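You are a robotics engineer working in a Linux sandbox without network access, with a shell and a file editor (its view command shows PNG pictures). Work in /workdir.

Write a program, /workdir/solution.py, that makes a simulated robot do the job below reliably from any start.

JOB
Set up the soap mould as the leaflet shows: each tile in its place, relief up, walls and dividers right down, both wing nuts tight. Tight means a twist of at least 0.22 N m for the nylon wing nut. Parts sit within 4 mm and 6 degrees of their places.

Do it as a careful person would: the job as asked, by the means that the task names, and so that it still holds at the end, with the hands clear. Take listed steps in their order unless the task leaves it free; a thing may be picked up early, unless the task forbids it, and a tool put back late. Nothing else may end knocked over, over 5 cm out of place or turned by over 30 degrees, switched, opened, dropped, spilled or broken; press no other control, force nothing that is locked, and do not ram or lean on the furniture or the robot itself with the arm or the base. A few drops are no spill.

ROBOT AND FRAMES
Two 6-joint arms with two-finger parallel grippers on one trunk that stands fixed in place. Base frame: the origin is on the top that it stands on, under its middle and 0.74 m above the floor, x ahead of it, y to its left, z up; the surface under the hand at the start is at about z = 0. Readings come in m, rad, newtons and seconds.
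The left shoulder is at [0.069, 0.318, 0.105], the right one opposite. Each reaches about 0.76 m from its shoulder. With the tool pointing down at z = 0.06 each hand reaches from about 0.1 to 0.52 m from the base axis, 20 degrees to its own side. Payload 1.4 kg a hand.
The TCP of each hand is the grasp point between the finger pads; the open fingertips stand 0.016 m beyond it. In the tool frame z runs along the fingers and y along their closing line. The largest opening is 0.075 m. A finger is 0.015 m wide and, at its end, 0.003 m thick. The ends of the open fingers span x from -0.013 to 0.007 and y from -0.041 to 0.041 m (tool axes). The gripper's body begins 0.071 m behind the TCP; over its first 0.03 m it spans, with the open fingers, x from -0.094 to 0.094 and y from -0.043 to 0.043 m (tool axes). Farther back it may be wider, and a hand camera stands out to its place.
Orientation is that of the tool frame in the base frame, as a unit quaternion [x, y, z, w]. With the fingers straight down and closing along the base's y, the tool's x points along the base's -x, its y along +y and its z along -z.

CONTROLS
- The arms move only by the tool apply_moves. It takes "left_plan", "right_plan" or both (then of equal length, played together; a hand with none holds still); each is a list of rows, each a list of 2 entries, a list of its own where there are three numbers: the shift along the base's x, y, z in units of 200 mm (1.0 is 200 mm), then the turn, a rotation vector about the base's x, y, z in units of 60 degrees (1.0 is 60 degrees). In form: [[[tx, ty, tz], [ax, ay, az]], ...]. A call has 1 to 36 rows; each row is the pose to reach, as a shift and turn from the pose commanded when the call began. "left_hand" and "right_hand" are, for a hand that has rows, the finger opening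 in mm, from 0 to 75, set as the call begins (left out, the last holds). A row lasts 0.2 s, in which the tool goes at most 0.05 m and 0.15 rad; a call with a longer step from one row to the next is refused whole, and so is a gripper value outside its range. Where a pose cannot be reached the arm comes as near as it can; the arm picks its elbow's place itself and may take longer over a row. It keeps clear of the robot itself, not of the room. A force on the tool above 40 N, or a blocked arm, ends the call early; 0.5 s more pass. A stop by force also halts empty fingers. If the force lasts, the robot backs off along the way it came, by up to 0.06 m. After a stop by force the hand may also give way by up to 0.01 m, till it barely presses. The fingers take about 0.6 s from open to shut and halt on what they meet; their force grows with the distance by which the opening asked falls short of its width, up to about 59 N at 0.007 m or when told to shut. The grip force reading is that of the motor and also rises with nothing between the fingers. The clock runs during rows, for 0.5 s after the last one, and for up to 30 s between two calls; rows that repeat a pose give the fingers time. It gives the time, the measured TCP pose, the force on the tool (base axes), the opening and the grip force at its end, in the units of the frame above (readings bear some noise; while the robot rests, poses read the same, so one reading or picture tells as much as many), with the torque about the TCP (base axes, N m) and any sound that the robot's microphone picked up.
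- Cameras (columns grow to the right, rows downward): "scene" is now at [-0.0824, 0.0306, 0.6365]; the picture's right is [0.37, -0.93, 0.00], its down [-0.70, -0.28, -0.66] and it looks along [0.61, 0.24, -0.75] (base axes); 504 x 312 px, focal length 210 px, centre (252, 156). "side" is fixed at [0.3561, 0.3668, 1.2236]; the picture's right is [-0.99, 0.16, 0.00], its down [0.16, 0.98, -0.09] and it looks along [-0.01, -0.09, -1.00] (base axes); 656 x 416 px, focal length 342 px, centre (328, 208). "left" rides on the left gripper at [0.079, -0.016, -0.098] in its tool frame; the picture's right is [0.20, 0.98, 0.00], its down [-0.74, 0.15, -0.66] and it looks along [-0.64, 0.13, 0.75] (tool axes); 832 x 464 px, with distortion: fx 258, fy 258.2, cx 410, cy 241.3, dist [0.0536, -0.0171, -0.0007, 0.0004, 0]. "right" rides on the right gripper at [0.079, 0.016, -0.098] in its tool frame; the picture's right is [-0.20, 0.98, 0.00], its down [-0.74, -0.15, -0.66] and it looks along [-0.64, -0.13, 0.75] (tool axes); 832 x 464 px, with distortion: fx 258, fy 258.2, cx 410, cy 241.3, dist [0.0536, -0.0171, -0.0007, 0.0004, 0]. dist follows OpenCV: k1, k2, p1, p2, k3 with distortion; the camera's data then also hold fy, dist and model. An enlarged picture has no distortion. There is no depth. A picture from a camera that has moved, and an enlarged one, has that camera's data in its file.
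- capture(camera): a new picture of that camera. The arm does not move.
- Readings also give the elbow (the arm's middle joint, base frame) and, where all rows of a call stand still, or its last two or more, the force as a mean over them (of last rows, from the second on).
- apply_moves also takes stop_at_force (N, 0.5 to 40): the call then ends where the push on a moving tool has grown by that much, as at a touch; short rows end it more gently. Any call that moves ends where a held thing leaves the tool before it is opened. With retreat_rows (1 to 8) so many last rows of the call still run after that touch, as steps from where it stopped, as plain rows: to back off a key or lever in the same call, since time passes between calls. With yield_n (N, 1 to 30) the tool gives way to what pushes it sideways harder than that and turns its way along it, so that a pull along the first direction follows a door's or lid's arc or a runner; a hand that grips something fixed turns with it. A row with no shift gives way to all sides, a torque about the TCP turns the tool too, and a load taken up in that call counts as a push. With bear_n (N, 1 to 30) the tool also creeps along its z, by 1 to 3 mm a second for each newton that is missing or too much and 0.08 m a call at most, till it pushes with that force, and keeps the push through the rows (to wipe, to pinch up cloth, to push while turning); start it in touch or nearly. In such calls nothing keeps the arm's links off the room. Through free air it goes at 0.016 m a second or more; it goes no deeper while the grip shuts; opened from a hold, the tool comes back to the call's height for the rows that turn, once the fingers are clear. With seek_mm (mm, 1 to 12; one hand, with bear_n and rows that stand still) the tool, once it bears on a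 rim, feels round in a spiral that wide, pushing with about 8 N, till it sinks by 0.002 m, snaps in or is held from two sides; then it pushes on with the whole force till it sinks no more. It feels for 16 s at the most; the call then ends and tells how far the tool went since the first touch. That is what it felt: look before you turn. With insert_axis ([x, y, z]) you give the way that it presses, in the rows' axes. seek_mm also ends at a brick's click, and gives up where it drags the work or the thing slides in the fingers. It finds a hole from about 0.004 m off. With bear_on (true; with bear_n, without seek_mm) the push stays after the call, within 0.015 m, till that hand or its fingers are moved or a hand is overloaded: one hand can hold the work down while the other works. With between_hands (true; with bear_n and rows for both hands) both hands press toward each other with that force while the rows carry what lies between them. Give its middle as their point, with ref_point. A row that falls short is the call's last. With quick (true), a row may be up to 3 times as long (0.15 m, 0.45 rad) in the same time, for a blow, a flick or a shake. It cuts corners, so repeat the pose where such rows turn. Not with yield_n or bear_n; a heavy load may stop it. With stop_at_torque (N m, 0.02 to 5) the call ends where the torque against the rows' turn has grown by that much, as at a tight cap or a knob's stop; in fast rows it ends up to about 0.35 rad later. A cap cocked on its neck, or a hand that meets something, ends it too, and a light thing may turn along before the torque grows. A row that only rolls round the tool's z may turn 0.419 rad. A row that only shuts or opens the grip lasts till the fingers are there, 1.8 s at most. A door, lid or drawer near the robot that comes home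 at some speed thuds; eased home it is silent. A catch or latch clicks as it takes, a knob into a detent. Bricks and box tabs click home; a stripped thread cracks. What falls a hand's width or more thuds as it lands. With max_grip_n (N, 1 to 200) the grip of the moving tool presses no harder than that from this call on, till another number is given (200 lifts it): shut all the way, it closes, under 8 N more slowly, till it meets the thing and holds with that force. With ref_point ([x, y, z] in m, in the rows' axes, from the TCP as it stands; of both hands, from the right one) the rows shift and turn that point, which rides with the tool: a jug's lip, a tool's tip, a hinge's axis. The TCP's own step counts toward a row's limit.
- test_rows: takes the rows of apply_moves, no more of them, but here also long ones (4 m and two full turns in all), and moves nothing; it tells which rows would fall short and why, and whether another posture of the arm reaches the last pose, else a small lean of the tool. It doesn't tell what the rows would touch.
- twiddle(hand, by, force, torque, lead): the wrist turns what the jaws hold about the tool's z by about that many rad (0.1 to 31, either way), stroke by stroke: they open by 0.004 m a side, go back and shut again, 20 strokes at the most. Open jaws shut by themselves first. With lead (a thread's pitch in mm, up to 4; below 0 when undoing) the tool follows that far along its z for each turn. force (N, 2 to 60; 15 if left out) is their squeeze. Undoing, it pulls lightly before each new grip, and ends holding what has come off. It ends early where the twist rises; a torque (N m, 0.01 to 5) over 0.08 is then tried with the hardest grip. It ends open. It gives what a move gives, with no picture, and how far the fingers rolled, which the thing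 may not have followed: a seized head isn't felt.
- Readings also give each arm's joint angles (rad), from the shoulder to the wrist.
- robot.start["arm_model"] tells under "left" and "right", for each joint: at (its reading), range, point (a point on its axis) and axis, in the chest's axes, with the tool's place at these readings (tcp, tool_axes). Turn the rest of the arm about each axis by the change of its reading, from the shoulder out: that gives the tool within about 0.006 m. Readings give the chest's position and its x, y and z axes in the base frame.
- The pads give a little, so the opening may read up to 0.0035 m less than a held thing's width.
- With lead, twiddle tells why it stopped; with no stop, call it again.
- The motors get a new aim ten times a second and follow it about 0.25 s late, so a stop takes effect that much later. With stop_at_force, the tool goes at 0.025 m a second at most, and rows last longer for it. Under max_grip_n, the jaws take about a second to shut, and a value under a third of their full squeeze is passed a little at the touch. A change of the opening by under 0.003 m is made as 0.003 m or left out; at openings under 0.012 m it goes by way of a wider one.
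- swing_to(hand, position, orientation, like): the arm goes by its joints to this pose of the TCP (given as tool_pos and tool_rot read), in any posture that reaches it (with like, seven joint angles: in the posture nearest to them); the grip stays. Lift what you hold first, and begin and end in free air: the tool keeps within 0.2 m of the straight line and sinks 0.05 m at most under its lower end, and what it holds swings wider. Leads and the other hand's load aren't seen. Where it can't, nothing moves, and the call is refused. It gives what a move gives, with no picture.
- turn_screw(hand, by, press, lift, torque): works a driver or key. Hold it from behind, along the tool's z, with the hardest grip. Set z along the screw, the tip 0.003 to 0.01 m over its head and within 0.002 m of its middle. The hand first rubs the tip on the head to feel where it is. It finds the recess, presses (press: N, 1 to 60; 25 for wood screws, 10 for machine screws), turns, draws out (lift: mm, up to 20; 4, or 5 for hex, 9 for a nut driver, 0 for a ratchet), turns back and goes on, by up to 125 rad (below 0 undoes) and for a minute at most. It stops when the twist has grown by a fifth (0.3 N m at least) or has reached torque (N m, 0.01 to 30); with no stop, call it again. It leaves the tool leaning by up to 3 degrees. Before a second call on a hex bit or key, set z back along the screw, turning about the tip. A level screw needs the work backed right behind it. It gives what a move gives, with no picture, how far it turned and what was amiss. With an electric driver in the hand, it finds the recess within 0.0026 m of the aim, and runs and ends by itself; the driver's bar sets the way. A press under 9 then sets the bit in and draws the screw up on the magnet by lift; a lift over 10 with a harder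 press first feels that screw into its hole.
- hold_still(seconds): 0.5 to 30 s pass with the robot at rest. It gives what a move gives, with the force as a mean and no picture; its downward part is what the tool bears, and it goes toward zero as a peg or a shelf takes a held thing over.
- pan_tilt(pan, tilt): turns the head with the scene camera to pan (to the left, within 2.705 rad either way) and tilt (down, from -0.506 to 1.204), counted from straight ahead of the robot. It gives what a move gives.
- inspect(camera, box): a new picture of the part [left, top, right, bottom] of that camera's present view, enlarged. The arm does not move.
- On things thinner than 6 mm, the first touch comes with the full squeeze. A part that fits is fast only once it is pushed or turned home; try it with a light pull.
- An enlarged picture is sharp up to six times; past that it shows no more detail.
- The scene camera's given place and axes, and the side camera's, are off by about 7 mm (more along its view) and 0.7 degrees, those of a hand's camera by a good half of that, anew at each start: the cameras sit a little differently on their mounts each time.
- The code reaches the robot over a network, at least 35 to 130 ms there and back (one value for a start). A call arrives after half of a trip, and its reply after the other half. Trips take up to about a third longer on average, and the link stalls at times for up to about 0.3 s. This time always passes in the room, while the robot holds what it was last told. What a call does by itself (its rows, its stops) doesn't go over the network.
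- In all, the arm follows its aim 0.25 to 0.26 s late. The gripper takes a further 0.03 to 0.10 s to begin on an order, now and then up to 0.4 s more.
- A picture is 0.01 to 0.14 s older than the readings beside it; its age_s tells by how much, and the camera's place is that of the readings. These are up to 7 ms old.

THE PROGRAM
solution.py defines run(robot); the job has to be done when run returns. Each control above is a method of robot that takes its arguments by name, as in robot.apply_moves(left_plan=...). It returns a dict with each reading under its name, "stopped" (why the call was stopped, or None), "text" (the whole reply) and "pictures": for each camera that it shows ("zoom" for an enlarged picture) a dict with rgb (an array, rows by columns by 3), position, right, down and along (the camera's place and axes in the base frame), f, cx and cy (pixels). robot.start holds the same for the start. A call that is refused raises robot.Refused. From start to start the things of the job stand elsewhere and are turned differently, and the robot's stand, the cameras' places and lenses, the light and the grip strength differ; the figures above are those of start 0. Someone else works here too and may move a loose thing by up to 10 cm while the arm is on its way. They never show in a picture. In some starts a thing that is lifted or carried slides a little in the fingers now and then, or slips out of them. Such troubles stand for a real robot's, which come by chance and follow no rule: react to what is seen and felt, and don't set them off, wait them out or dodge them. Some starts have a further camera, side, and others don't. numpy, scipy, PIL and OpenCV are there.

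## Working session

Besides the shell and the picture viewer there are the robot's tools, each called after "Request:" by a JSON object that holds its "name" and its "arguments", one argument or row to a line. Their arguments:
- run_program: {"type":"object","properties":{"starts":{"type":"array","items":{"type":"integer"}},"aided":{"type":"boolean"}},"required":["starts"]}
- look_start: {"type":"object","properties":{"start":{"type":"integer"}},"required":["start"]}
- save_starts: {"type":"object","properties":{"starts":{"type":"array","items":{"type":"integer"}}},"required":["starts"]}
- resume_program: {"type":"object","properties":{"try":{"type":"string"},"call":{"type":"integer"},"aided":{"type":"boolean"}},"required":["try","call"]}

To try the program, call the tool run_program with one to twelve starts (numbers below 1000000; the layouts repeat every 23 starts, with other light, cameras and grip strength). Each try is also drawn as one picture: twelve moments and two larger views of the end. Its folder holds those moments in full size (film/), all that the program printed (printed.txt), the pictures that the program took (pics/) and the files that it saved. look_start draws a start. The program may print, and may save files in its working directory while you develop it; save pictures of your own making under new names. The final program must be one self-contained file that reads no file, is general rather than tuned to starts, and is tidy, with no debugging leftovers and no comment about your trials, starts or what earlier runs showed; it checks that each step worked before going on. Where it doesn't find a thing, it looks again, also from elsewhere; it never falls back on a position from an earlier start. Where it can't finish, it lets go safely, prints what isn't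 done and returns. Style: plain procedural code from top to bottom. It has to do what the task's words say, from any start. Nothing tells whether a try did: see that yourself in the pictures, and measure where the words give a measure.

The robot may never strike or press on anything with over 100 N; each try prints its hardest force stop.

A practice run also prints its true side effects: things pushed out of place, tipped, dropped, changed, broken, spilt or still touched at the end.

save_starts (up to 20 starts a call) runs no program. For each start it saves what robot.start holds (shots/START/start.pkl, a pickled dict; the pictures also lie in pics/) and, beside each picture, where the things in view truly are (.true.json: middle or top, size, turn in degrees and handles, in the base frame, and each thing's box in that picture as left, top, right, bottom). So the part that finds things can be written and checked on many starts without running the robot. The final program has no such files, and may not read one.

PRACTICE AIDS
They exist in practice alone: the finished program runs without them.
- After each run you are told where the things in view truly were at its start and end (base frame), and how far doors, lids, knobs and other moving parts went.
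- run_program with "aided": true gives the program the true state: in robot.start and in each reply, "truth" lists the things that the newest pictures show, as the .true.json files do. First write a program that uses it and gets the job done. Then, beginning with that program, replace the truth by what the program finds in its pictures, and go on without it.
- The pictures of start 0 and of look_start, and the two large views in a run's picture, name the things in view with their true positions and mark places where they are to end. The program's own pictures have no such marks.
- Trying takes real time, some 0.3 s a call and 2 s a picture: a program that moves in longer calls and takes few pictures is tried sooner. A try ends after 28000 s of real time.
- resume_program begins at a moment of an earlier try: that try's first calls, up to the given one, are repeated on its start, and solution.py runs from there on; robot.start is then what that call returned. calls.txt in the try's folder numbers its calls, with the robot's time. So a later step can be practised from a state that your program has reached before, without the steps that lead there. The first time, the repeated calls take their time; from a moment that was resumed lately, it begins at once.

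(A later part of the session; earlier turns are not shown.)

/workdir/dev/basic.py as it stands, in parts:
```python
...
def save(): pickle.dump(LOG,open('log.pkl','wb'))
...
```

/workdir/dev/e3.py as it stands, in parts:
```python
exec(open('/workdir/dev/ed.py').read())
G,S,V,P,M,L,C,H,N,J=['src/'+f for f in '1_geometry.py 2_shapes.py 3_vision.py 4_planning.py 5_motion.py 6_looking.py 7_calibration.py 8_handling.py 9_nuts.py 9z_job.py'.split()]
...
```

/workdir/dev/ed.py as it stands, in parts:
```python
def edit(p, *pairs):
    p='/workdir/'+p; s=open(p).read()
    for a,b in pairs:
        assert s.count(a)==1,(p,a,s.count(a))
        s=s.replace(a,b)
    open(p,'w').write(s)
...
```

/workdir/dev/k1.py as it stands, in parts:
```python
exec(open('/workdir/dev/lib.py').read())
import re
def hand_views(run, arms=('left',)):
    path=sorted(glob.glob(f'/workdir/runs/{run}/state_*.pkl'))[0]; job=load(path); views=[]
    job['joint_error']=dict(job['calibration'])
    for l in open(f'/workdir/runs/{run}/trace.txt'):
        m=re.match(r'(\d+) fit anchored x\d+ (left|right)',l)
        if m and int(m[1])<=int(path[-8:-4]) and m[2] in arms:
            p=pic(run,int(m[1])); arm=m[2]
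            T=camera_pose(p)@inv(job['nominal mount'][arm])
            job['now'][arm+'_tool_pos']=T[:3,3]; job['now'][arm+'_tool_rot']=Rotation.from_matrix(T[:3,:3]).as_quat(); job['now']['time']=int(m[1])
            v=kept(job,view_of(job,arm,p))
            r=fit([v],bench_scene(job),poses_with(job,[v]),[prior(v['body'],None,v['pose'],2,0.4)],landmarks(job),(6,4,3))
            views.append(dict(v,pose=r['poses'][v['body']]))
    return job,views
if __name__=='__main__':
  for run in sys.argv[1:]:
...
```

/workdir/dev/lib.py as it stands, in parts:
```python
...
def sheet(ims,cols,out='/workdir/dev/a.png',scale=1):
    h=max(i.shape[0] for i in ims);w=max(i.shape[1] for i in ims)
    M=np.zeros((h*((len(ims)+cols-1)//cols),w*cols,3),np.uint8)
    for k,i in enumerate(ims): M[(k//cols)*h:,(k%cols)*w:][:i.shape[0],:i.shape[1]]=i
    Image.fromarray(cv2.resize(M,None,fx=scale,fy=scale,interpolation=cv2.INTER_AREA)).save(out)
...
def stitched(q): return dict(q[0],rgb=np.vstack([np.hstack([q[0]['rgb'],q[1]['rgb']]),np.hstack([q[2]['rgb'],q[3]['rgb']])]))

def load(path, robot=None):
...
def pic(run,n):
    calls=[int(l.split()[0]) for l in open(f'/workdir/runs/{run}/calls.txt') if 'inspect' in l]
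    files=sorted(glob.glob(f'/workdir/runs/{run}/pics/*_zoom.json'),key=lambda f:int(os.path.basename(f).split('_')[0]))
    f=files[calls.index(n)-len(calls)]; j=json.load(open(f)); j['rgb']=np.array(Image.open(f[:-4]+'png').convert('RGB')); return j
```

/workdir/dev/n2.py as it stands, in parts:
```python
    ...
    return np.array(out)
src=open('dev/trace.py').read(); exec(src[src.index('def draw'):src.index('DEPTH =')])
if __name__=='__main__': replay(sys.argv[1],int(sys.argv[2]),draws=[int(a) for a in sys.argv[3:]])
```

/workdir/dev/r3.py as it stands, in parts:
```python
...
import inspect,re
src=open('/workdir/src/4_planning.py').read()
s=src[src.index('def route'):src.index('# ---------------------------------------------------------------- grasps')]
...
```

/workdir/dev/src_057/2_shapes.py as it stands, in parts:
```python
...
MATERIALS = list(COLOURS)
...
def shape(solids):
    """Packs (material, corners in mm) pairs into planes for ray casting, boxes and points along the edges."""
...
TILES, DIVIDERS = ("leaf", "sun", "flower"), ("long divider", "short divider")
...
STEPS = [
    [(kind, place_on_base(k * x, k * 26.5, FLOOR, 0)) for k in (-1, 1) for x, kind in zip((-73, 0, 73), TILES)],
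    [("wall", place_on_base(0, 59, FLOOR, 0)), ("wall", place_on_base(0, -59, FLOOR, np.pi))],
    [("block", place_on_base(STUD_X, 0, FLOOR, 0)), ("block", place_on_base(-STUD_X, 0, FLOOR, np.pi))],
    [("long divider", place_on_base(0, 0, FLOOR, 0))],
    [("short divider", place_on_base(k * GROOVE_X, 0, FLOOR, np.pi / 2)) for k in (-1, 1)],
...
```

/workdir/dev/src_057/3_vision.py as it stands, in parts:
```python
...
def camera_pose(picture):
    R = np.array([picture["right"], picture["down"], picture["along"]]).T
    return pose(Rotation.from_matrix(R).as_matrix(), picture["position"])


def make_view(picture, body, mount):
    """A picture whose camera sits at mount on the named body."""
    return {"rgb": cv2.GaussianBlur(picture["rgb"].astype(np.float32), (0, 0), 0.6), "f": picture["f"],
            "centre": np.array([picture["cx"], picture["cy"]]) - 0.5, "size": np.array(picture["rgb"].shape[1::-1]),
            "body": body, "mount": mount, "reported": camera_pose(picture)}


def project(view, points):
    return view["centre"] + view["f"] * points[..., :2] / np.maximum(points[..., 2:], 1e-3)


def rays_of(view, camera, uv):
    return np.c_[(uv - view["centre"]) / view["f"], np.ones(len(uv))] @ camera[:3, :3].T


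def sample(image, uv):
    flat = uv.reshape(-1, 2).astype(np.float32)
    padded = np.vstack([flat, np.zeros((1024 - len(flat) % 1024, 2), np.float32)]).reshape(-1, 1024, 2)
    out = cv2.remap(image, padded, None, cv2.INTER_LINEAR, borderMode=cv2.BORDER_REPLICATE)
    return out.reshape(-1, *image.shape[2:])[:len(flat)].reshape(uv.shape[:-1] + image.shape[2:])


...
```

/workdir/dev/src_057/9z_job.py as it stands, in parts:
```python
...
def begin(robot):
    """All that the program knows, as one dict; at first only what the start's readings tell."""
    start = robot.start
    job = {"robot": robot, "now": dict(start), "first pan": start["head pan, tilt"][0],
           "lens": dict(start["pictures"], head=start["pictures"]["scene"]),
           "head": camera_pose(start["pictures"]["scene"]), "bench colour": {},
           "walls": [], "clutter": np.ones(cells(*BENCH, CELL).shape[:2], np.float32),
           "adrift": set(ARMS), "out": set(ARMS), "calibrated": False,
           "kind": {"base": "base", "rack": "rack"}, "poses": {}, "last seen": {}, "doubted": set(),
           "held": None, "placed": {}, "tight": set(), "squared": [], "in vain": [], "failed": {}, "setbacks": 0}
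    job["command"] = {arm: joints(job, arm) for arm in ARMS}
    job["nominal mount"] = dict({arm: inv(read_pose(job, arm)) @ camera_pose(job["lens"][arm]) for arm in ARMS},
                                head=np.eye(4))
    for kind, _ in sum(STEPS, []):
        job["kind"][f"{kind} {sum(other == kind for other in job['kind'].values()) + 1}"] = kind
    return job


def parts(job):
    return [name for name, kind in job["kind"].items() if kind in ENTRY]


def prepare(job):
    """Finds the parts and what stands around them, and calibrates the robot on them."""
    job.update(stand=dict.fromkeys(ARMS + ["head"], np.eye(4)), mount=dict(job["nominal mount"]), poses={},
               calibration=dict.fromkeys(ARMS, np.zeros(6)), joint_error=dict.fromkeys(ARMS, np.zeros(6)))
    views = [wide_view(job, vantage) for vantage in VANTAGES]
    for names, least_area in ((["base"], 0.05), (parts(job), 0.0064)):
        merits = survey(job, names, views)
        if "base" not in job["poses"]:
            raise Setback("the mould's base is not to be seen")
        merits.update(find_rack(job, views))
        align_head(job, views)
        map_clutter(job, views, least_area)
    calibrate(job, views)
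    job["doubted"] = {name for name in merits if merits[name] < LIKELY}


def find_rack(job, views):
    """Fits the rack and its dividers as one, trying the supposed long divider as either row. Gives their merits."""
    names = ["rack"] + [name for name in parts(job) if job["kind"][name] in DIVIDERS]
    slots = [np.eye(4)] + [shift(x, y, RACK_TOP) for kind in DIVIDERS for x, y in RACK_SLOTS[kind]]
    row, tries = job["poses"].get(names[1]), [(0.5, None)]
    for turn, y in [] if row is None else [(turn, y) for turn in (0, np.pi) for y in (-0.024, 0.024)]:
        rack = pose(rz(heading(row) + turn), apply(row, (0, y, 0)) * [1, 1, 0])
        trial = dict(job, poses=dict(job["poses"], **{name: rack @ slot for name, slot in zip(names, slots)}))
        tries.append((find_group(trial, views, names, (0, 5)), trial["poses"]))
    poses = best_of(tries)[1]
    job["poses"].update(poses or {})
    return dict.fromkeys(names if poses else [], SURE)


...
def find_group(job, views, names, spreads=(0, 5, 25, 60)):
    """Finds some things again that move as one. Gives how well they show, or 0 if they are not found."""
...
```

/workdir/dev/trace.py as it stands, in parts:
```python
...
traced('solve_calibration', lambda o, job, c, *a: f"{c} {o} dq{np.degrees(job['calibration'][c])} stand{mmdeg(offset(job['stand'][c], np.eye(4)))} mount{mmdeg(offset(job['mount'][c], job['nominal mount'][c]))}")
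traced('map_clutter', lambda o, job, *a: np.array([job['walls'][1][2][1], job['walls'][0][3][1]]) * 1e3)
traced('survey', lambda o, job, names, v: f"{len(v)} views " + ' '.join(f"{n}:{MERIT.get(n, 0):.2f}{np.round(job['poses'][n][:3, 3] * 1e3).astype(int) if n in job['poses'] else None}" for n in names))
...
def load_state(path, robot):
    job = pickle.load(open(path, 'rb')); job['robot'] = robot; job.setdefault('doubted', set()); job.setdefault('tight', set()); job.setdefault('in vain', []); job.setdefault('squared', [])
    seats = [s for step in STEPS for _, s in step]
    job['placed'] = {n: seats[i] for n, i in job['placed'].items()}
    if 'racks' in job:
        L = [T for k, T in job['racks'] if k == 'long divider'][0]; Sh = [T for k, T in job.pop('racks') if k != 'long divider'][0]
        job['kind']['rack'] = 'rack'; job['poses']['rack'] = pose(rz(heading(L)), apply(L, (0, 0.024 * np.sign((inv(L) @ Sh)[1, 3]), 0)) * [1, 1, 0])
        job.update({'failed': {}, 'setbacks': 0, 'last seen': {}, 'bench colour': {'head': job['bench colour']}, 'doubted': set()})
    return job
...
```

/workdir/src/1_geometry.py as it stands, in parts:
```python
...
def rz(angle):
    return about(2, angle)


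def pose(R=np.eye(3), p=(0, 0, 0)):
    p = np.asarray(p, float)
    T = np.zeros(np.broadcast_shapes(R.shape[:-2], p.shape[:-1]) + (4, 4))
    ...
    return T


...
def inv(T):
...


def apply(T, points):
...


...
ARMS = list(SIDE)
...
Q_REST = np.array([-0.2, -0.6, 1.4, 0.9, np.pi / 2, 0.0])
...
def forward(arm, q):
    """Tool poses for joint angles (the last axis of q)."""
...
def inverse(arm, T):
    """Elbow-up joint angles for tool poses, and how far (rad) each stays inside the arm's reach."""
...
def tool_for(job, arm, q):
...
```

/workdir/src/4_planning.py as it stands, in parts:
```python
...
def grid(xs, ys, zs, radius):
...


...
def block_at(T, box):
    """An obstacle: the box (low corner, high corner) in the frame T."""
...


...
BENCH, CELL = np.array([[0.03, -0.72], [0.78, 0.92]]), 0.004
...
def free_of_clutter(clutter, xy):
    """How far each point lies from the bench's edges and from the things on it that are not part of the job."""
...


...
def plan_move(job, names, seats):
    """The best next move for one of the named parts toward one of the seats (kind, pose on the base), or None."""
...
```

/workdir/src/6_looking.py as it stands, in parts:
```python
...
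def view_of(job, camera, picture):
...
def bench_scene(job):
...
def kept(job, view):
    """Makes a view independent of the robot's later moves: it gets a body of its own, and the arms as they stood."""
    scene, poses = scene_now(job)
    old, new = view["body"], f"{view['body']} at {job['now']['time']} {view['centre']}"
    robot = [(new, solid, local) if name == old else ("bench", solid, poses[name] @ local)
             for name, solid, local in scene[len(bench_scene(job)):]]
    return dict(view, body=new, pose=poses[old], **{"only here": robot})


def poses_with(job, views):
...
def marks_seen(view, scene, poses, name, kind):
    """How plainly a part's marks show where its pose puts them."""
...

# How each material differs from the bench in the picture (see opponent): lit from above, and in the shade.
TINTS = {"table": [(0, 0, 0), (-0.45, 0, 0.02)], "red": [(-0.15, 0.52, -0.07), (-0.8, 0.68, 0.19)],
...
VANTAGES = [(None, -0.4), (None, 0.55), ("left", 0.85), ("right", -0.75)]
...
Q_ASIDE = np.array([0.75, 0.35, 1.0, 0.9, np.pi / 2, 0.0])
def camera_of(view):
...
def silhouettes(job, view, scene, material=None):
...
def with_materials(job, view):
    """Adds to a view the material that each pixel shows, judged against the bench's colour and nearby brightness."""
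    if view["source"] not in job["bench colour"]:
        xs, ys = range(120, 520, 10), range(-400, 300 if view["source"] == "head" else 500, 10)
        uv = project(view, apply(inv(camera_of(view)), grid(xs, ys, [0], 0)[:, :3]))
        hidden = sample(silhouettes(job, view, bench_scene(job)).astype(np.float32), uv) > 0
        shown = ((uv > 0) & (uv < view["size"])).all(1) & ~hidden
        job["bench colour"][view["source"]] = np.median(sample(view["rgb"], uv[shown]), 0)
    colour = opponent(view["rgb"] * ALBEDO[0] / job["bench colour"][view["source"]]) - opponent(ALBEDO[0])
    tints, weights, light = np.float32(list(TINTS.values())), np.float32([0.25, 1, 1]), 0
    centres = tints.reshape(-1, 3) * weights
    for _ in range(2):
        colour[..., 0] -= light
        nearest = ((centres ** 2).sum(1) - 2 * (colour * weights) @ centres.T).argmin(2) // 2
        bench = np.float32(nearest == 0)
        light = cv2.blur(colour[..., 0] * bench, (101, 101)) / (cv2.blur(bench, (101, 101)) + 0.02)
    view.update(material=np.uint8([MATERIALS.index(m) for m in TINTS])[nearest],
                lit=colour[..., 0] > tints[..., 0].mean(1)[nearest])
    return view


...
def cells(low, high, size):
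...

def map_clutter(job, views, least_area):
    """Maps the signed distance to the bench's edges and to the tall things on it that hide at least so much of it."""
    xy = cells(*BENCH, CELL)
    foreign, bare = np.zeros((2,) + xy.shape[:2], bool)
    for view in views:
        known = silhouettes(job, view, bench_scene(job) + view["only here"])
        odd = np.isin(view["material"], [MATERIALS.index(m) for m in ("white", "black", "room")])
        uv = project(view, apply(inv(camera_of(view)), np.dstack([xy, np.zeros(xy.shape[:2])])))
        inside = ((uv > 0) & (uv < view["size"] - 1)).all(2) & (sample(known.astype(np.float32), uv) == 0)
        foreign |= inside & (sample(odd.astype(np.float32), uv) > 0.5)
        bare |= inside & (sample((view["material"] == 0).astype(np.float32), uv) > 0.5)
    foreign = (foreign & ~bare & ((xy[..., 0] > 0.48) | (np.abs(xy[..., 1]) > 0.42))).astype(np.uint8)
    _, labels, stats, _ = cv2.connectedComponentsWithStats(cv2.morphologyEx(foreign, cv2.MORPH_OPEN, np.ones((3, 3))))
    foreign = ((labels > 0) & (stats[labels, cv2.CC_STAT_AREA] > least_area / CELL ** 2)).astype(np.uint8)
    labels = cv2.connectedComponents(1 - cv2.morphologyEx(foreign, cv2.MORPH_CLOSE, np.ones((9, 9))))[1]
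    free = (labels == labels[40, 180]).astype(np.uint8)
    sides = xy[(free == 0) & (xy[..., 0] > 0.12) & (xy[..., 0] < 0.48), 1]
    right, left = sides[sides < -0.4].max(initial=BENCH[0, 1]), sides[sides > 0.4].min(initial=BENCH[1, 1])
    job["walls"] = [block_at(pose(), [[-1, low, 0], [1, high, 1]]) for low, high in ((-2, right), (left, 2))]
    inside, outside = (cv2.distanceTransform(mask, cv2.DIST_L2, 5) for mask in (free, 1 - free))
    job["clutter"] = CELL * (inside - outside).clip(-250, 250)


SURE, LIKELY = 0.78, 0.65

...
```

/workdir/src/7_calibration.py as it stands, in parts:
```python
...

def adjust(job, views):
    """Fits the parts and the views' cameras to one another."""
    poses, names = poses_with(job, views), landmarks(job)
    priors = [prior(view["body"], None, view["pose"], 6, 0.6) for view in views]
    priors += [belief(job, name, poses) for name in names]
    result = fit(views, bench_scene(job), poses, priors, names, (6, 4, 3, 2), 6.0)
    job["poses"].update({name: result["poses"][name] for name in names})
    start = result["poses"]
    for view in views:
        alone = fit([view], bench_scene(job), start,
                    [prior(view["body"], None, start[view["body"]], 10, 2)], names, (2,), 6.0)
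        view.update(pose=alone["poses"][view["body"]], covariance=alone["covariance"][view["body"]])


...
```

View /workdir/dev/a.png

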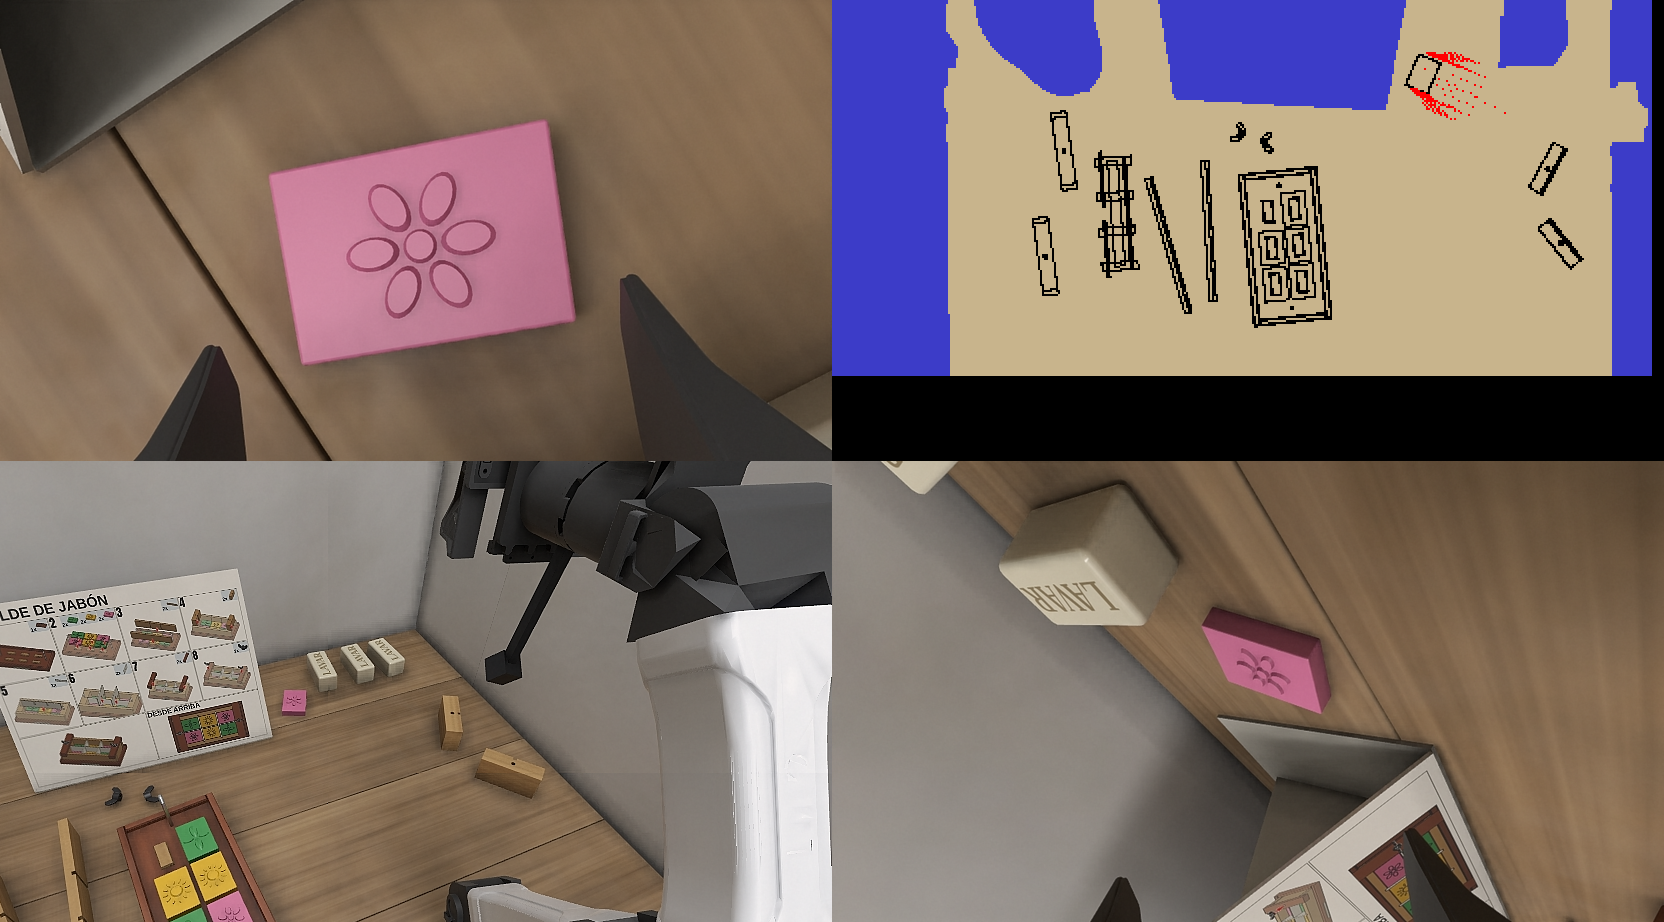

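```bash
cd /workdir && cat > dev/k3.py <<'E'
exec(open('/workdir/dev/lib.py').read())
def head_views(run):
    job=load(sorted(glob.glob(f'/workdir/runs/{run}/state_*.pkl'))[0]); job['joint_error']=dict(job['calibration'])
    calls=[int(l.split()[0]) for l in open(f'/workdir/runs/{run}/calls.txt') if 'inspect' in l][:16]
    vs=[]
    for k,(aside,_) in enumerate(VANTAGES):
        p=stitched([pic(run,n) for n in calls[4*k:4*k+4]]); job['now']['time']=k
        for arm in ARMS:
            T=forward(arm,Q_ASIDE if arm==aside else Q_REST)
            job['now'][arm+'_tool_pos']=T[:3,3]; job['now'][arm+'_tool_rot']=Rotation.from_matrix(T[:3,:3]).as_quat()
        vs.append(with_materials(job,kept(job,view_of(job,'head',p))))
    return job,vs
def masks(job,views):
    xy = cells(*BENCH, CELL)
    foreign, bare, seen = np.zeros((3,) + xy.shape[:2], bool)
    for view in views:
        known = silhouettes(job, view, bench_scene(job) + view["only here"])
        odd = np.isin(view["material"], [MATERIALS.index(m) for m in ("white", "black", "room")])
        uv = project(view, apply(inv(camera_of(view)), np.dstack([xy, np.zeros(xy.shape[:2])])))
        inside = ((uv > 0) & (uv < view["size"] - 1)).all(2) & (sample(known.astype(np.float32), uv) == 0)
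        foreign |= inside & (sample(odd.astype(np.float32), uv) > 0.5)
        bare |= inside & (sample((view["material"] == 0).astype(np.float32), uv) > 0.5); seen|=inside
    return xy,foreign,bare,seen
if __name__=='__main__':
    ims=[]
    for run in sys.argv[1:]:
        run=os.path.basename(run.rstrip('/'))
        job,views=head_views(run); xy,f,b,s=masks(job,views)
        im=np.zeros(f.shape+(3,),np.uint8); im[s]=(120,120,0); im[b]=(200,180,140); im[f&b]=(0,200,0); im[f&~b]=(255,0,0)
        im[job['clutter']<=0]=im[job['clutter']<=0]*0.5+np.array((0,0,127))
        im=np.ascontiguousarray(im[::-1,::-1]); cv2.putText(im,run[-3:],(150,180),0,0.6,(255,255,255),2); ims.append(im)
    sheet(ims,4)
E
python dev/k3.py runs/064* runs/057* runs/056* runs/054*
```

```text
(no output)
```

View /workdir/dev/a.png

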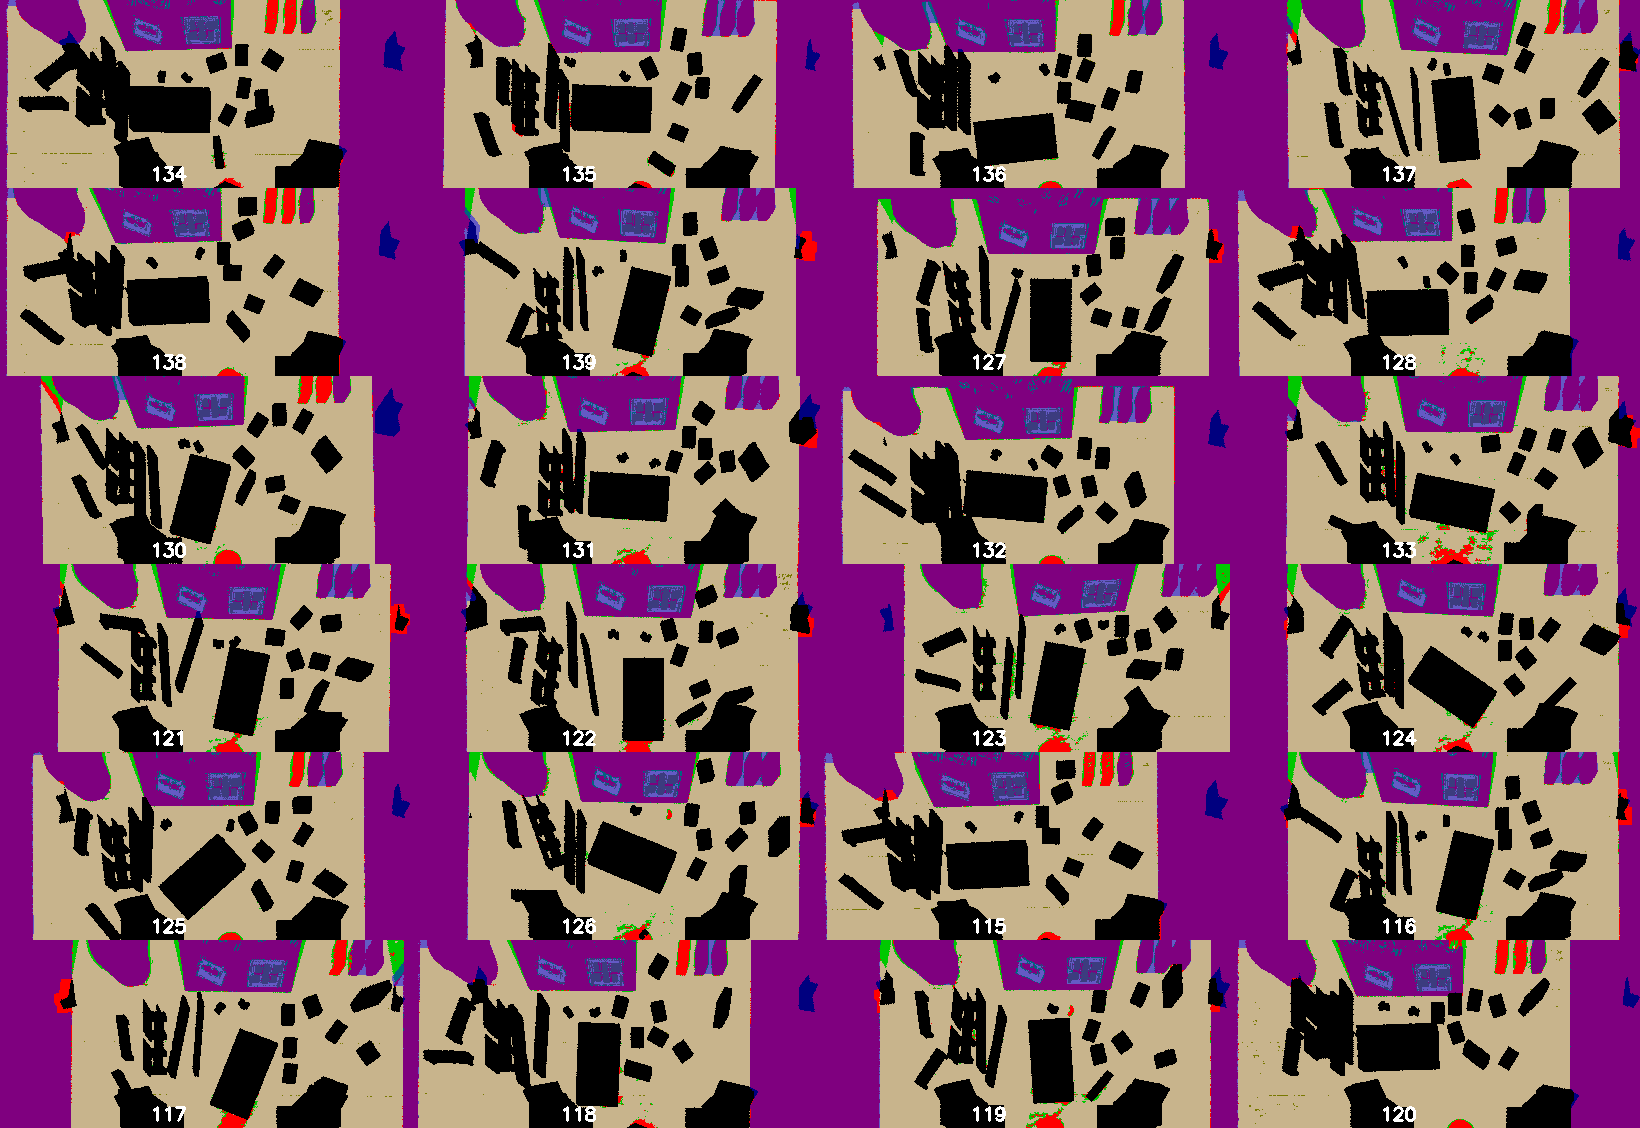

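```bash
cd /workdir && python - <<'E'
exec(open('/workdir/dev/ed.py').read())
edit('src/9z_job.py',
("(parts(job), 0.0064)", "(parts(job), 0.0025)"),
('''    """Fits the rack and its dividers as one, trying the supposed long divider as either row. Gives their merits."""
''','''    """Fits the rack and its dividers as one, trying the supposed long divider as either row. Gives their merits.

    The two rows look much alike but for their slots."""
'''),
('''        tries.append((find_group(trial, views, names, (0, 5)), trial["poses"]))
''','''        merit = find_group(trial, views, names, (0, 5))
        marks = sum(marks_seen(view, bench_scene(trial), poses_with(trial, [view]), name, job["kind"][name])
                    for view in views for name in names[1:])
        tries.append((merit and merit + 0.03 * marks, trial["poses"]))
'''))
edit('src/7_calibration.py',
('''    adjust(job, views)
    views += [anchored''','''    adjust(job, views)
    find_rack(job, views)
    views += [anchored'''))
edit('src/6_looking.py',
('''        xs, ys = range(120, 520, 10), range(-400, 300 if view["source"] == "head" else 500, 10)
        uv = project(view, apply(inv(camera_of(view)), grid(xs, ys, [0], 0)[:, :3]))
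        hidden = sample(silhouettes(job, view, bench_scene(job)).astype(np.float32), uv) > 0
''','''        xy = cells(*(((0.12, -0.4), (0.52, 0.3)) if view["source"] == "head" else BENCH), 0.01)
        xy = xy[free_of_clutter(job["clutter"], xy) > 0.02]
        uv = project(view, apply(inv(camera_of(view)), np.c_[xy, np.zeros(len(xy))]))
        hidden = sample(silhouettes(job, view, bench_scene(job) + view["only here"]).astype(np.float32), uv) > 0
'''))
E
cat > dev/k4.py <<'E'
__name__='x'
exec(open('/workdir/dev/k3.py').read())
for run in sys.argv[1:]:
    run=os.path.basename(run.rstrip('/'))
    job,views=head_views(run); old=job['clutter']
    map_clutter(job,views,0.0025); new=job['clutter']
    tiles=sorted([n for n in parts(job) if job['kind'][n] in TILES],key=lambda n:-job['poses'][n][0,3])
    out=[]
    for n in tiles[:2]:
        for c in (old,new):
            j=dict(job,clutter=c,poses={k:T for k,T in job['poses'].items() if k==n or k not in tiles})
            p=plan_move(j,[n],STEPS[0])
            out.append(f"{n}{(job['poses'][n][:2,3]*1e3).astype(int)}"*(c is old)+(f" {p['grasp']['arm'][0]} g{p['grasp']['index']} {'seat' if 'seat' in p else 'rough' if 'rough' in p else 'hand' if 'next grasp' in p else 'bench'} {p['grasp'].get('cost',p['cost']):.1f}" if p else ' NONE'))
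    print(run[-3:],int(run[-3:])%23,((old>0)&(new<=0)).sum(),'|'.join(out),flush=True)
E
(python dev/k4.py runs/064* runs/057* runs/053* > dev/o1.txt 2>&1 &) ; python dev/k4.py runs/056* runs/054* runs/052* > dev/o2.txt 2>&1; sleep 20; cat dev/o1.txt dev/o2.txt | sort -k2n
```

```text
115 0 1317 flower 2[700 -64] r gNone rough 7.9| NONE|sun 1[609 -48] r g1107 bench 7.7| r g1107 bench 7.7
138 0 1346 flower 2[697 -71] r gNone rough 7.2| NONE|sun 1[605 -54] r g1107 bench 7.7| r g1107 bench 7.7
116 1 348 flower 2[ 629 -210] r g549 seat 3.8| r g549 seat 3.8|sun 2[ 532 -285] r g561 seat 2.2| r g561 seat 2.2
139 1 406 flower 2[ 627 -199] r g21 seat 3.8| r g21 seat 3.8|sun 2[ 529 -274] r g561 seat 2.2| r g561 seat 2.2
117 2 1037 sun 2[ 508 -328] r g561 seat 2.2| r g561 seat 2.2|leaf 1[ 474 -230] r g561 seat 2.2| r g561 seat 2.2
118 3 654 flower 2[665 -74] r gNone rough 5.1| r gNone rough 5.1|leaf 1[505  76] l g15 seat 3.4| l g15 seat 3.4
119 4 225 flower 2[ 554 -357] r g555 seat 2.8| r g555 seat 2.8|leaf 1[ 527 -195] r g549 seat 3.7| r g549 seat 3.7
120 5 1293 sun 1[532 -59] l g547 seat 5.8| l g547 seat 5.8|leaf 2[516  18] l g21 seat 4.1| l g21 seat 4.1
121 6 632 sun 2[ 557 -283] r g15 seat 2.8| r g15 seat 2.8|flower 2[ 536 -402] r g291 seat 2.2| r g291 seat 2.2
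122 7 300 sun 2[ 641 -264] r gNone rough 5.2| r gNone rough 5.2|leaf 2[ 509 -116] r g549 seat 3.7| r g549 seat 3.7
123 8 20 flower 2[ 549 -457] r g555 seat 2.9| r g555 seat 2.9|leaf 1[ 525 -286] r g15 seat 3.1| r g15 seat 3.1
124 9 184 leaf 2[ 533 -183] r g555 seat 3.5| r g555 seat 3.5|sun 1[ 514 -265] r g561 seat 2.2| r g561 seat 2.2
102 10 34 flower 1[ 561 -295] r g1121 seat 4.7| r g1121 seat 4.7|sun 2[ 532 -177] r g555 seat 2.8| r g555 seat 2.8
125 10 607 flower 1[ 560 -287] r g1121 seat 4.7| r g1121 seat 4.7|sun 2[ 531 -169] r g555 seat 2.8| r g555 seat 2.8
103 11 597 sun 2[ 692 -247] r g29 seat 6.2| r g29 seat 6.2|flower 2[ 526 -416] r g560 seat 2.4| r g560 seat 2.4
126 11 106 sun 2[ 696 -261] r g541 seat 6.2| r g541 seat 6.2|flower 2[ 528 -427] r g560 seat 2.3| r g560 seat 2.3
127 12 220 flower 1[ 617 -257] r g1115 seat 7.3| r g1115 seat 7.3|sun 2[ 532 -267] r g8 seat 2.2| r g8 seat 2.2
105 13 676 sun 2[637 -24] r g541 seat 6.4| r g541 seat 6.4|flower 1[ 536 -181] r g284 bench 4.9| r g284 bench 4.9
128 13 787 sun 2[638 -26] r g541 seat 6.6| r g541 seat 6.6|flower 1[ 540 -184] r g1126 bench 5.6| r g1126 bench 5.6
106 14 674 sun 2[ 525 -314] r g9 seat 2.2| r g9 seat 2.2|leaf 1[ 515 -186] r g15 seat 2.8| r g15 seat 2.8
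129 14 178 sun 2[ 515 -317] r g9 seat 2.2| r g9 seat 2.2|leaf 1[ 504 -189] r g15 seat 2.8| r g15 seat 2.8
107 15 654 sun 2[ 591 -203] r g549 seat 4.0| r g549 seat 4.0|flower 1[ 565 -296] r g15 seat 2.9| r g15 seat 2.9
130 15 1315 sun 2[ 617 -196] r g549 seat 4.0| r g549 seat 4.0|flower 1[ 591 -290] r g15 seat 2.9| r g15 seat 2.9
108 16 122 flower 2[ 610 -251] r g543 seat 5.0| r g543 seat 5.0|leaf 1[ 514 -195] r g555 seat 3.7| r g555 seat 3.7
131 16 238 flower 2[ 623 -252] r g543 seat 5.0| r g543 seat 5.0|leaf 1[ 528 -195] r g15 seat 3.6| r g15 seat 3.5
109 17 1350 sun 2[ 487 -127] r g555 seat 3.0| r g555 seat 3.1|leaf 2[456   1] r g555 seat 2.8| r g555 seat 2.8
132 17 208 sun 2[ 484 -138] r g15 seat 3.3| r g15 seat 3.3|leaf 2[452 -10] r g555 seat 2.8| r g555 seat 2.8
110 18 160 sun 2[ 510 -278] r g561 seat 2.2| r g561 seat 2.2|flower 2[ 507 -393] r g561 seat 2.2| r g561 seat 2.2
133 18 248 sun 2[ 519 -269] r g561 seat 2.2| r g561 seat 2.2|flower 2[ 515 -383] r g561 seat 2.2| r g561 seat 2.2
134 19 1239 sun 2[552 -47] r g547 seat 4.9| r g547 seat 4.9|flower 2[ 532 -170] r g551 seat 4.4| r g551 seat 4.4
112 20 678 flower 2[ 618 -154] r g543 seat 5.0| r g543 seat 5.0|sun 2[ 523 -220] r g560 seat 2.8| r g560 seat 2.8
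135 20 105 flower 2[ 614 -154] r g23 seat 5.1| r g23 seat 5.1|sun 2[ 517 -219] r g560 seat 2.8| r g560 seat 2.8
113 21 163 sun 2[ 590 -138] r g549 seat 3.7| r g549 seat 3.7|leaf 1[512 -51] r g21 seat 3.7| r g21 seat 3.7
136 21 642 sun 2[ 589 -138] r g549 seat 3.7| r g549 seat 3.7|leaf 2[510 -53] r g549 seat 3.7| r g549 seat 3.7
114 22 131 flower 1[ 628 -270] r gNone rough 3.6| r gNone rough 3.6|sun 1[ 524 -260] r g9 seat 2.2| r g9 seat 2.2
137 22 683 flower 2[ 633 -261] r gNone rough 3.0| r gNone rough 3.9|sun 1[ 529 -254] r g8 seat 2.2| r g8 seat 2.2
```

```bash
cd /workdir && cat > dev/k5.py <<'E'
__name__='x'
exec(open('/workdir/dev/k3.py').read())
for run in sys.argv[1:]:
    run=os.path.basename(run.rstrip('/'))
    job,views=head_views(run); xy,f,b,s=masks(job,views)
    f=(f & ~b & ((xy[..., 0] > 0.48) | (np.abs(xy[..., 1]) > 0.42))).astype(np.uint8)
    _, labels, stats, c = cv2.connectedComponentsWithStats(cv2.morphologyEx(f, cv2.MORPH_OPEN, np.ones((3, 3))))
    print(run[-3:],int(run[-3:])%23,' '.join(f"{a*CELL**2*1e4:.0f}@{(BENCH[0,1]+y*CELL)*100:.0f}" for a,(y,x) in sorted(zip(stats[1:,4],c[1:]),key=lambda p:p[1][0]) if a*CELL**2>0.0008),flush=True)
E
(python dev/k5.py runs/064* runs/057* runs/053* > dev/o1.txt 2>&1 &) ; python dev/k5.py runs/056* runs/054* runs/052* > dev/o2.txt 2>&1; sleep 6; cat dev/o1.txt dev/o2.txt | sort -k2n
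python - <<'E'
exec(open('/workdir/dev/lib.py').read())
r='064_start137'; job=load(f'runs/{r}/state_0217.pkl'); job['joint_error']=dict(job['calibration'])
ims=[]
for n in (215,217):
    p=pic(r,n); T=camera_pose(p)@inv(job['nominal mount']['right']); C=tool_for(job,'right',inverse('right',T)[0])@job['mount']['right']
    v=make_view(p,'x',np.eye(4)); im=p['rgb'].copy()
    if n==217:
        for uv in ([347,100],[310,162]): pass
        ray=rays_of(v,C,np.array([[347.,100]]))[0]; P=C[:3,3]-ray*C[2,3]/ray[2]; print('foot',P)
    for h in np.arange(0,0.061,0.01):
        if n==217:
            u=project(v,apply(inv(C),[P+[0,0,h]]))[0]; cv2.circle(im,tuple(int(k) for k in u),2,(255,0,0),-1)
    ims.append(im)
sheet(ims,2)
E
```

```text
115 0 2069@-58 66@-30 54@-23 50@-16 671@29 403@71 162@91
138 0 2058@-58 71@-31 63@-24 59@-16 742@29 411@70 204@90
116 1 610@-68 156@-48 68@-37 724@11 361@49 1735@80
139 1 697@-68 162@-47 70@-36 720@12 350@50 1636@81
117 2 200@-71 160@-55 63@-44 683@-3 11@7 346@42 2129@78
118 3 2006@-58 75@-32 67@-25 61@-17 695@26 351@70 264@90
119 4 112@-69 389@-68 153@-49 71@-38 684@-2 353@48 1784@80
120 5 2045@-58 72@-31 56@-24 56@-17 732@24 366@70 232@90
121 6 576@-68 160@-49 69@-38 745@5 10@16 336@48 1763@80
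122 7 597@-68 164@-48 67@-37 724@2 365@49 1700@80
123 8 15@-70 235@-56 667@-8 11@2 330@37 2492@75
124 9 570@-68 159@-48 68@-37 675@9 10@20 351@49 1723@80
102 10 1274@-63 163@-39 68@-28 729@13 385@58 1037@85
125 10 1317@-63 80@-41 71@-34 60@-27 730@14 389@60 980@85
103 11 614@-68 159@-48 63@-37 708@5 355@50 1635@81
126 11 148@-68 400@-68 169@-49 73@-38 695@3 336@48 1743@80
127 12 4257@26
105 13 2071@-58 75@-31 69@-24 61@-17 719@28 396@70 194@91
128 13 2036@-58 76@-31 68@-24 62@-17 743@28 670@78
106 14 574@-68 153@-48 64@-37 620@5 334@49 1706@80
129 14 381@-68 143@-68 166@-48 71@-37 691@5 382@49 1767@80
107 15 929@-65 84@-45 75@-38 63@-31 788@19 393@56 1295@83
130 15 945@-65 66@-45 60@-38 47@-31 700@19 344@56 1280@83
108 16 524@-68 171@-48 75@-37 3016@56
131 16 82@-68 437@-68 167@-49 72@-38 768@9 340@48 1738@80
109 17 66@-36 62@-29 55@-22 3790@-2
132 17 4126@0
110 18 125@-69 364@-68 179@-49 76@-38 828@0 390@48 1800@80
133 18 577@-68 170@-48 74@-37 791@1 351@49 1729@80
134 19 2016@-58 67@-31 57@-24 56@-17 629@24 348@70 206@90
112 20 1262@-63 79@-42 72@-35 61@-28 705@16 386@59 1049@85
135 20 1286@-63 86@-42 77@-35 67@-28 708@16 14@25 371@58 1034@85
113 21 1337@-63 166@-38 70@-27 678@22 12@32 1411@78
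136 21 1303@-63 77@-41 70@-34 59@-27 711@22 1411@78
114 22 540@-68 172@-49 74@-38 710@2 10@13 349@48 1780@80
137 22 138@-68 390@-68 149@-49 57@-38 674@3 365@49 1746@80
foot [ 0.66 -0.32  0.  ]
```

View /workdir/dev/a.png

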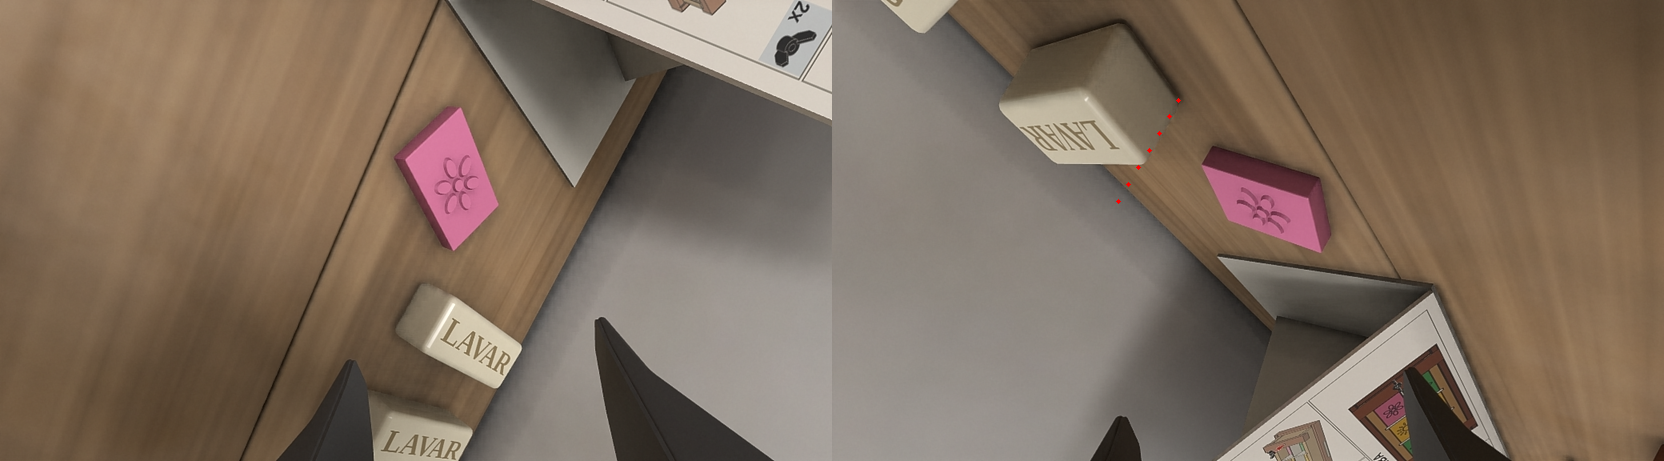

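```bash
cd /workdir && grep -n '"walls"' src/*.py dev/trace.py dev/lib.py | cut -c1-160; python - <<'E'
exec(open('/workdir/dev/ed.py').read())
edit('src/9z_job.py', ("(parts(job), 0.0025)", "(parts(job), 0.025)"),
('"walls": [], "clutter"','"fixtures": [], "clutter"'),
("for names, least_area in","for names, tall_area in"),
("map_clutter(job, views, least_area)","map_clutter(job, views, tall_area)"))
edit('src/4_planning.py', ('job["walls"]','job["fixtures"]'))
s=open('src/6_looking.py').read()
a=s.index('def map_clutter'); b=s.index('SURE, LIKELY')
new='''def foreign_cells(job, views):
    """The bench's cells, those that show something which is not part of the job, and those that show bare."""
    xy = cells(*BENCH, CELL)
    foreign, bare = np.zeros((2,) + xy.shape[:2], bool)
    for view in views:
        known = silhouettes(job, view, bench_scene(job) + view["only here"])
        odd = np.isin(view["material"], [MATERIALS.index(m) for m in ("white", "black", "room")])
        uv = project(view, apply(inv(camera_of(view)), np.dstack([xy, np.zeros(xy.shape[:2])])))
        inside = ((uv > 0) & (uv < view["size"] - 1)).all(2) & (sample(known.astype(np.float32), uv) == 0)
        foreign |= inside & (sample(odd.astype(np.float32), uv) > 0.5)
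        bare |= inside & (sample((view["material"] == 0).astype(np.float32), uv) > 0.5)
    return xy, foreign & ~bare & ((xy[..., 0] > 0.48) | (np.abs(xy[..., 1]) > 0.42)), bare


def map_clutter(job, views, tall_area):
    """Maps the signed distance to the bench's edges and the tall things on it. Boxes in the walls and the low things.

    A thing counts as tall if it hides more of the bench than tall_area."""
    xy, foreign, bare = foreign_cells(job, views)
    back = xy[..., 0] > xy[bare.sum(1) > 12, 0, 0].max() - 0.02
    count, labels = cv2.connectedComponents(cv2.morphologyEx(np.uint8(foreign & ~back), cv2.MORPH_OPEN, np.ones((3, 3))))
    tall, job["fixtures"] = foreign & back, []
    for patch in (labels == k for k in range(1, count)):
        if patch.sum() * CELL ** 2 > tall_area:
            tall |= patch
        elif patch.sum() * CELL ** 2 > 0.0025:
            (x, y), (length, width), angle = cv2.minAreaRect(np.float32(xy[patch]))
            box = [[-length / 2, -width / 2, 0], [length / 2, width / 2, 0.045]]
            job["fixtures"].append(block_at(pose(rz(np.radians(angle)), (x, y, 0)), box))
    labels = cv2.connectedComponents(1 - cv2.morphologyEx(np.uint8(tall), cv2.MORPH_CLOSE, np.ones((9, 9))))[1]
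    free = (labels == labels[40, 180]).astype(np.uint8)
    sides = xy[(free == 0) & (xy[..., 0] > 0.12) & (xy[..., 0] < 0.48), 1]
    right, left = sides[sides < -0.4].max(initial=BENCH[0, 1]), sides[sides > 0.4].min(initial=BENCH[1, 1])
    job["fixtures"] += [block_at(pose(), [[-1, low, 0], [1, high, 1]]) for low, high in ((-2, right), (left, 2))]
    inside, outside = (cv2.distanceTransform(mask, cv2.DIST_L2, 5) for mask in (free, 1 - free))
    job["clutter"] = CELL * (inside - outside).clip(-250, 250)


'''
open('src/6_looking.py','w').write(s[:a]+new+s[b:])
edit('dev/trace.py',("np.array([job['walls'][1][2][1], job['walls'][0][3][1]]) * 1e3","(np.array([job['fixtures'][-1][2][1], job['fixtures'][-2][3][1]]) * 1e3, [(b[0][:2, 3] * 1e3).round() for b in job['fixtures'][:-2]])"),
("job.setdefault('squared', [])","job.setdefault('squared', []); job.setdefault('fixtures', job.get('walls'))"))
edit('dev/lib.py',("job.setdefault('squared', [])","job.setdefault('squared', []); job.setdefault('fixtures', job.get('walls'))"))
E
cat > dev/k4.py <<'E'
__name__='x'
exec(open('/workdir/dev/k3.py').read())
ims=[]
for run in sys.argv[2:]:
    run=os.path.basename(run.rstrip('/'))
    job,views=head_views(run); old=dict(job)
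    map_clutter(job,views,0.025)
    xy,f,b=foreign_cells(job,views)
    im=np.zeros(f.shape+(3,),np.uint8); im[b]=(200,180,140); im[f]=(255,0,0)
    im[job['clutter']<=0]=im[job['clutter']<=0]*0.5+np.array((0,0,127))
    for T,half,_,_ in job['fixtures']:
        P=(apply(T,np.array([(-1,-1,0),(1,-1,0),(1,1,0),(-1,1,0)])*half)[:,:2]-BENCH[0])/CELL
        cv2.polylines(im,[np.int32(P[:,::-1].round())],True,(0,255,0))
    im=np.ascontiguousarray(im[::-1,::-1]); cv2.putText(im,run[-3:],(150,180),0,0.6,(255,255,255),2); ims.append(im)
    tiles=sorted([n for n in parts(job) if job['kind'][n] in TILES],key=lambda n:-job['poses'][n][0,3])
    out=[]
    for n in tiles[:1]:
        for c in (old,job):
            j=dict(c,poses={k:T for k,T in job['poses'].items() if k==n or k not in tiles})
            p=plan_move(j,[n],STEPS[0])
            out.append(f"{n}{(job['poses'][n][:2,3]*1e3).astype(int)}"*(c is old)+(f" {p['grasp']['arm'][0]} g{p['grasp']['index']} {'seat' if 'seat' in p else 'rough' if 'rough' in p else 'hand' if 'next grasp' in p else 'bench'} {p['grasp'].get('cost',p['cost']):.1f}" if p else ' NONE'))
    print(run[-3:],int(run[-3:])%23,'|'.join(out),flush=True)
np.save(sys.argv[1],ims)
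E
(python dev/k4.py /tmp/k4a runs/064* runs/057* runs/053* > dev/o1.txt 2>&1 &) ; python dev/k4.py /tmp/k4b runs/056* runs/054* runs/052* > dev/o2.txt 2>&1; sleep 15; cat dev/o1.txt dev/o2.txt | sort -k2n | awk '/rough|NONE|bench|Error/'; python - <<'E'
exec(open('/workdir/dev/lib.py').read())
sheet(list(np.load('/tmp/k4a.npy'))+list(np.load('/tmp/k4b.npy')),4,scale=0.8)
E
```

```text
src/4_planning.py:77:    blocks += job["walls"] + [UNSEEN] * (not job["calibrated"])
src/6_looking.py:376:    job["walls"] = [block_at(pose(), [[-1, low, 0], [1, high, 1]]) for low, high in ((-2, right), (left, 2))]
src/9z_job.py:10:           "walls": [], "clutter": np.ones(cells(*BENCH, CELL).shape[:2], np.float32),
115 0 flower 2[700 -64] r gNone rough 7.9| NONE
138 0 flower 2[697 -71] r gNone rough 7.2| NONE
118 3 flower 2[665 -74] r gNone rough 5.1| r gNone rough 5.1
122 7 sun 2[ 641 -264] r gNone rough 5.2| r gNone rough 5.2
114 22 flower 1[ 628 -270] r gNone rough 3.6| r gNone rough 3.6
137 22 flower 2[ 633 -261] r gNone rough 3.0| r gNone rough 3.9
```

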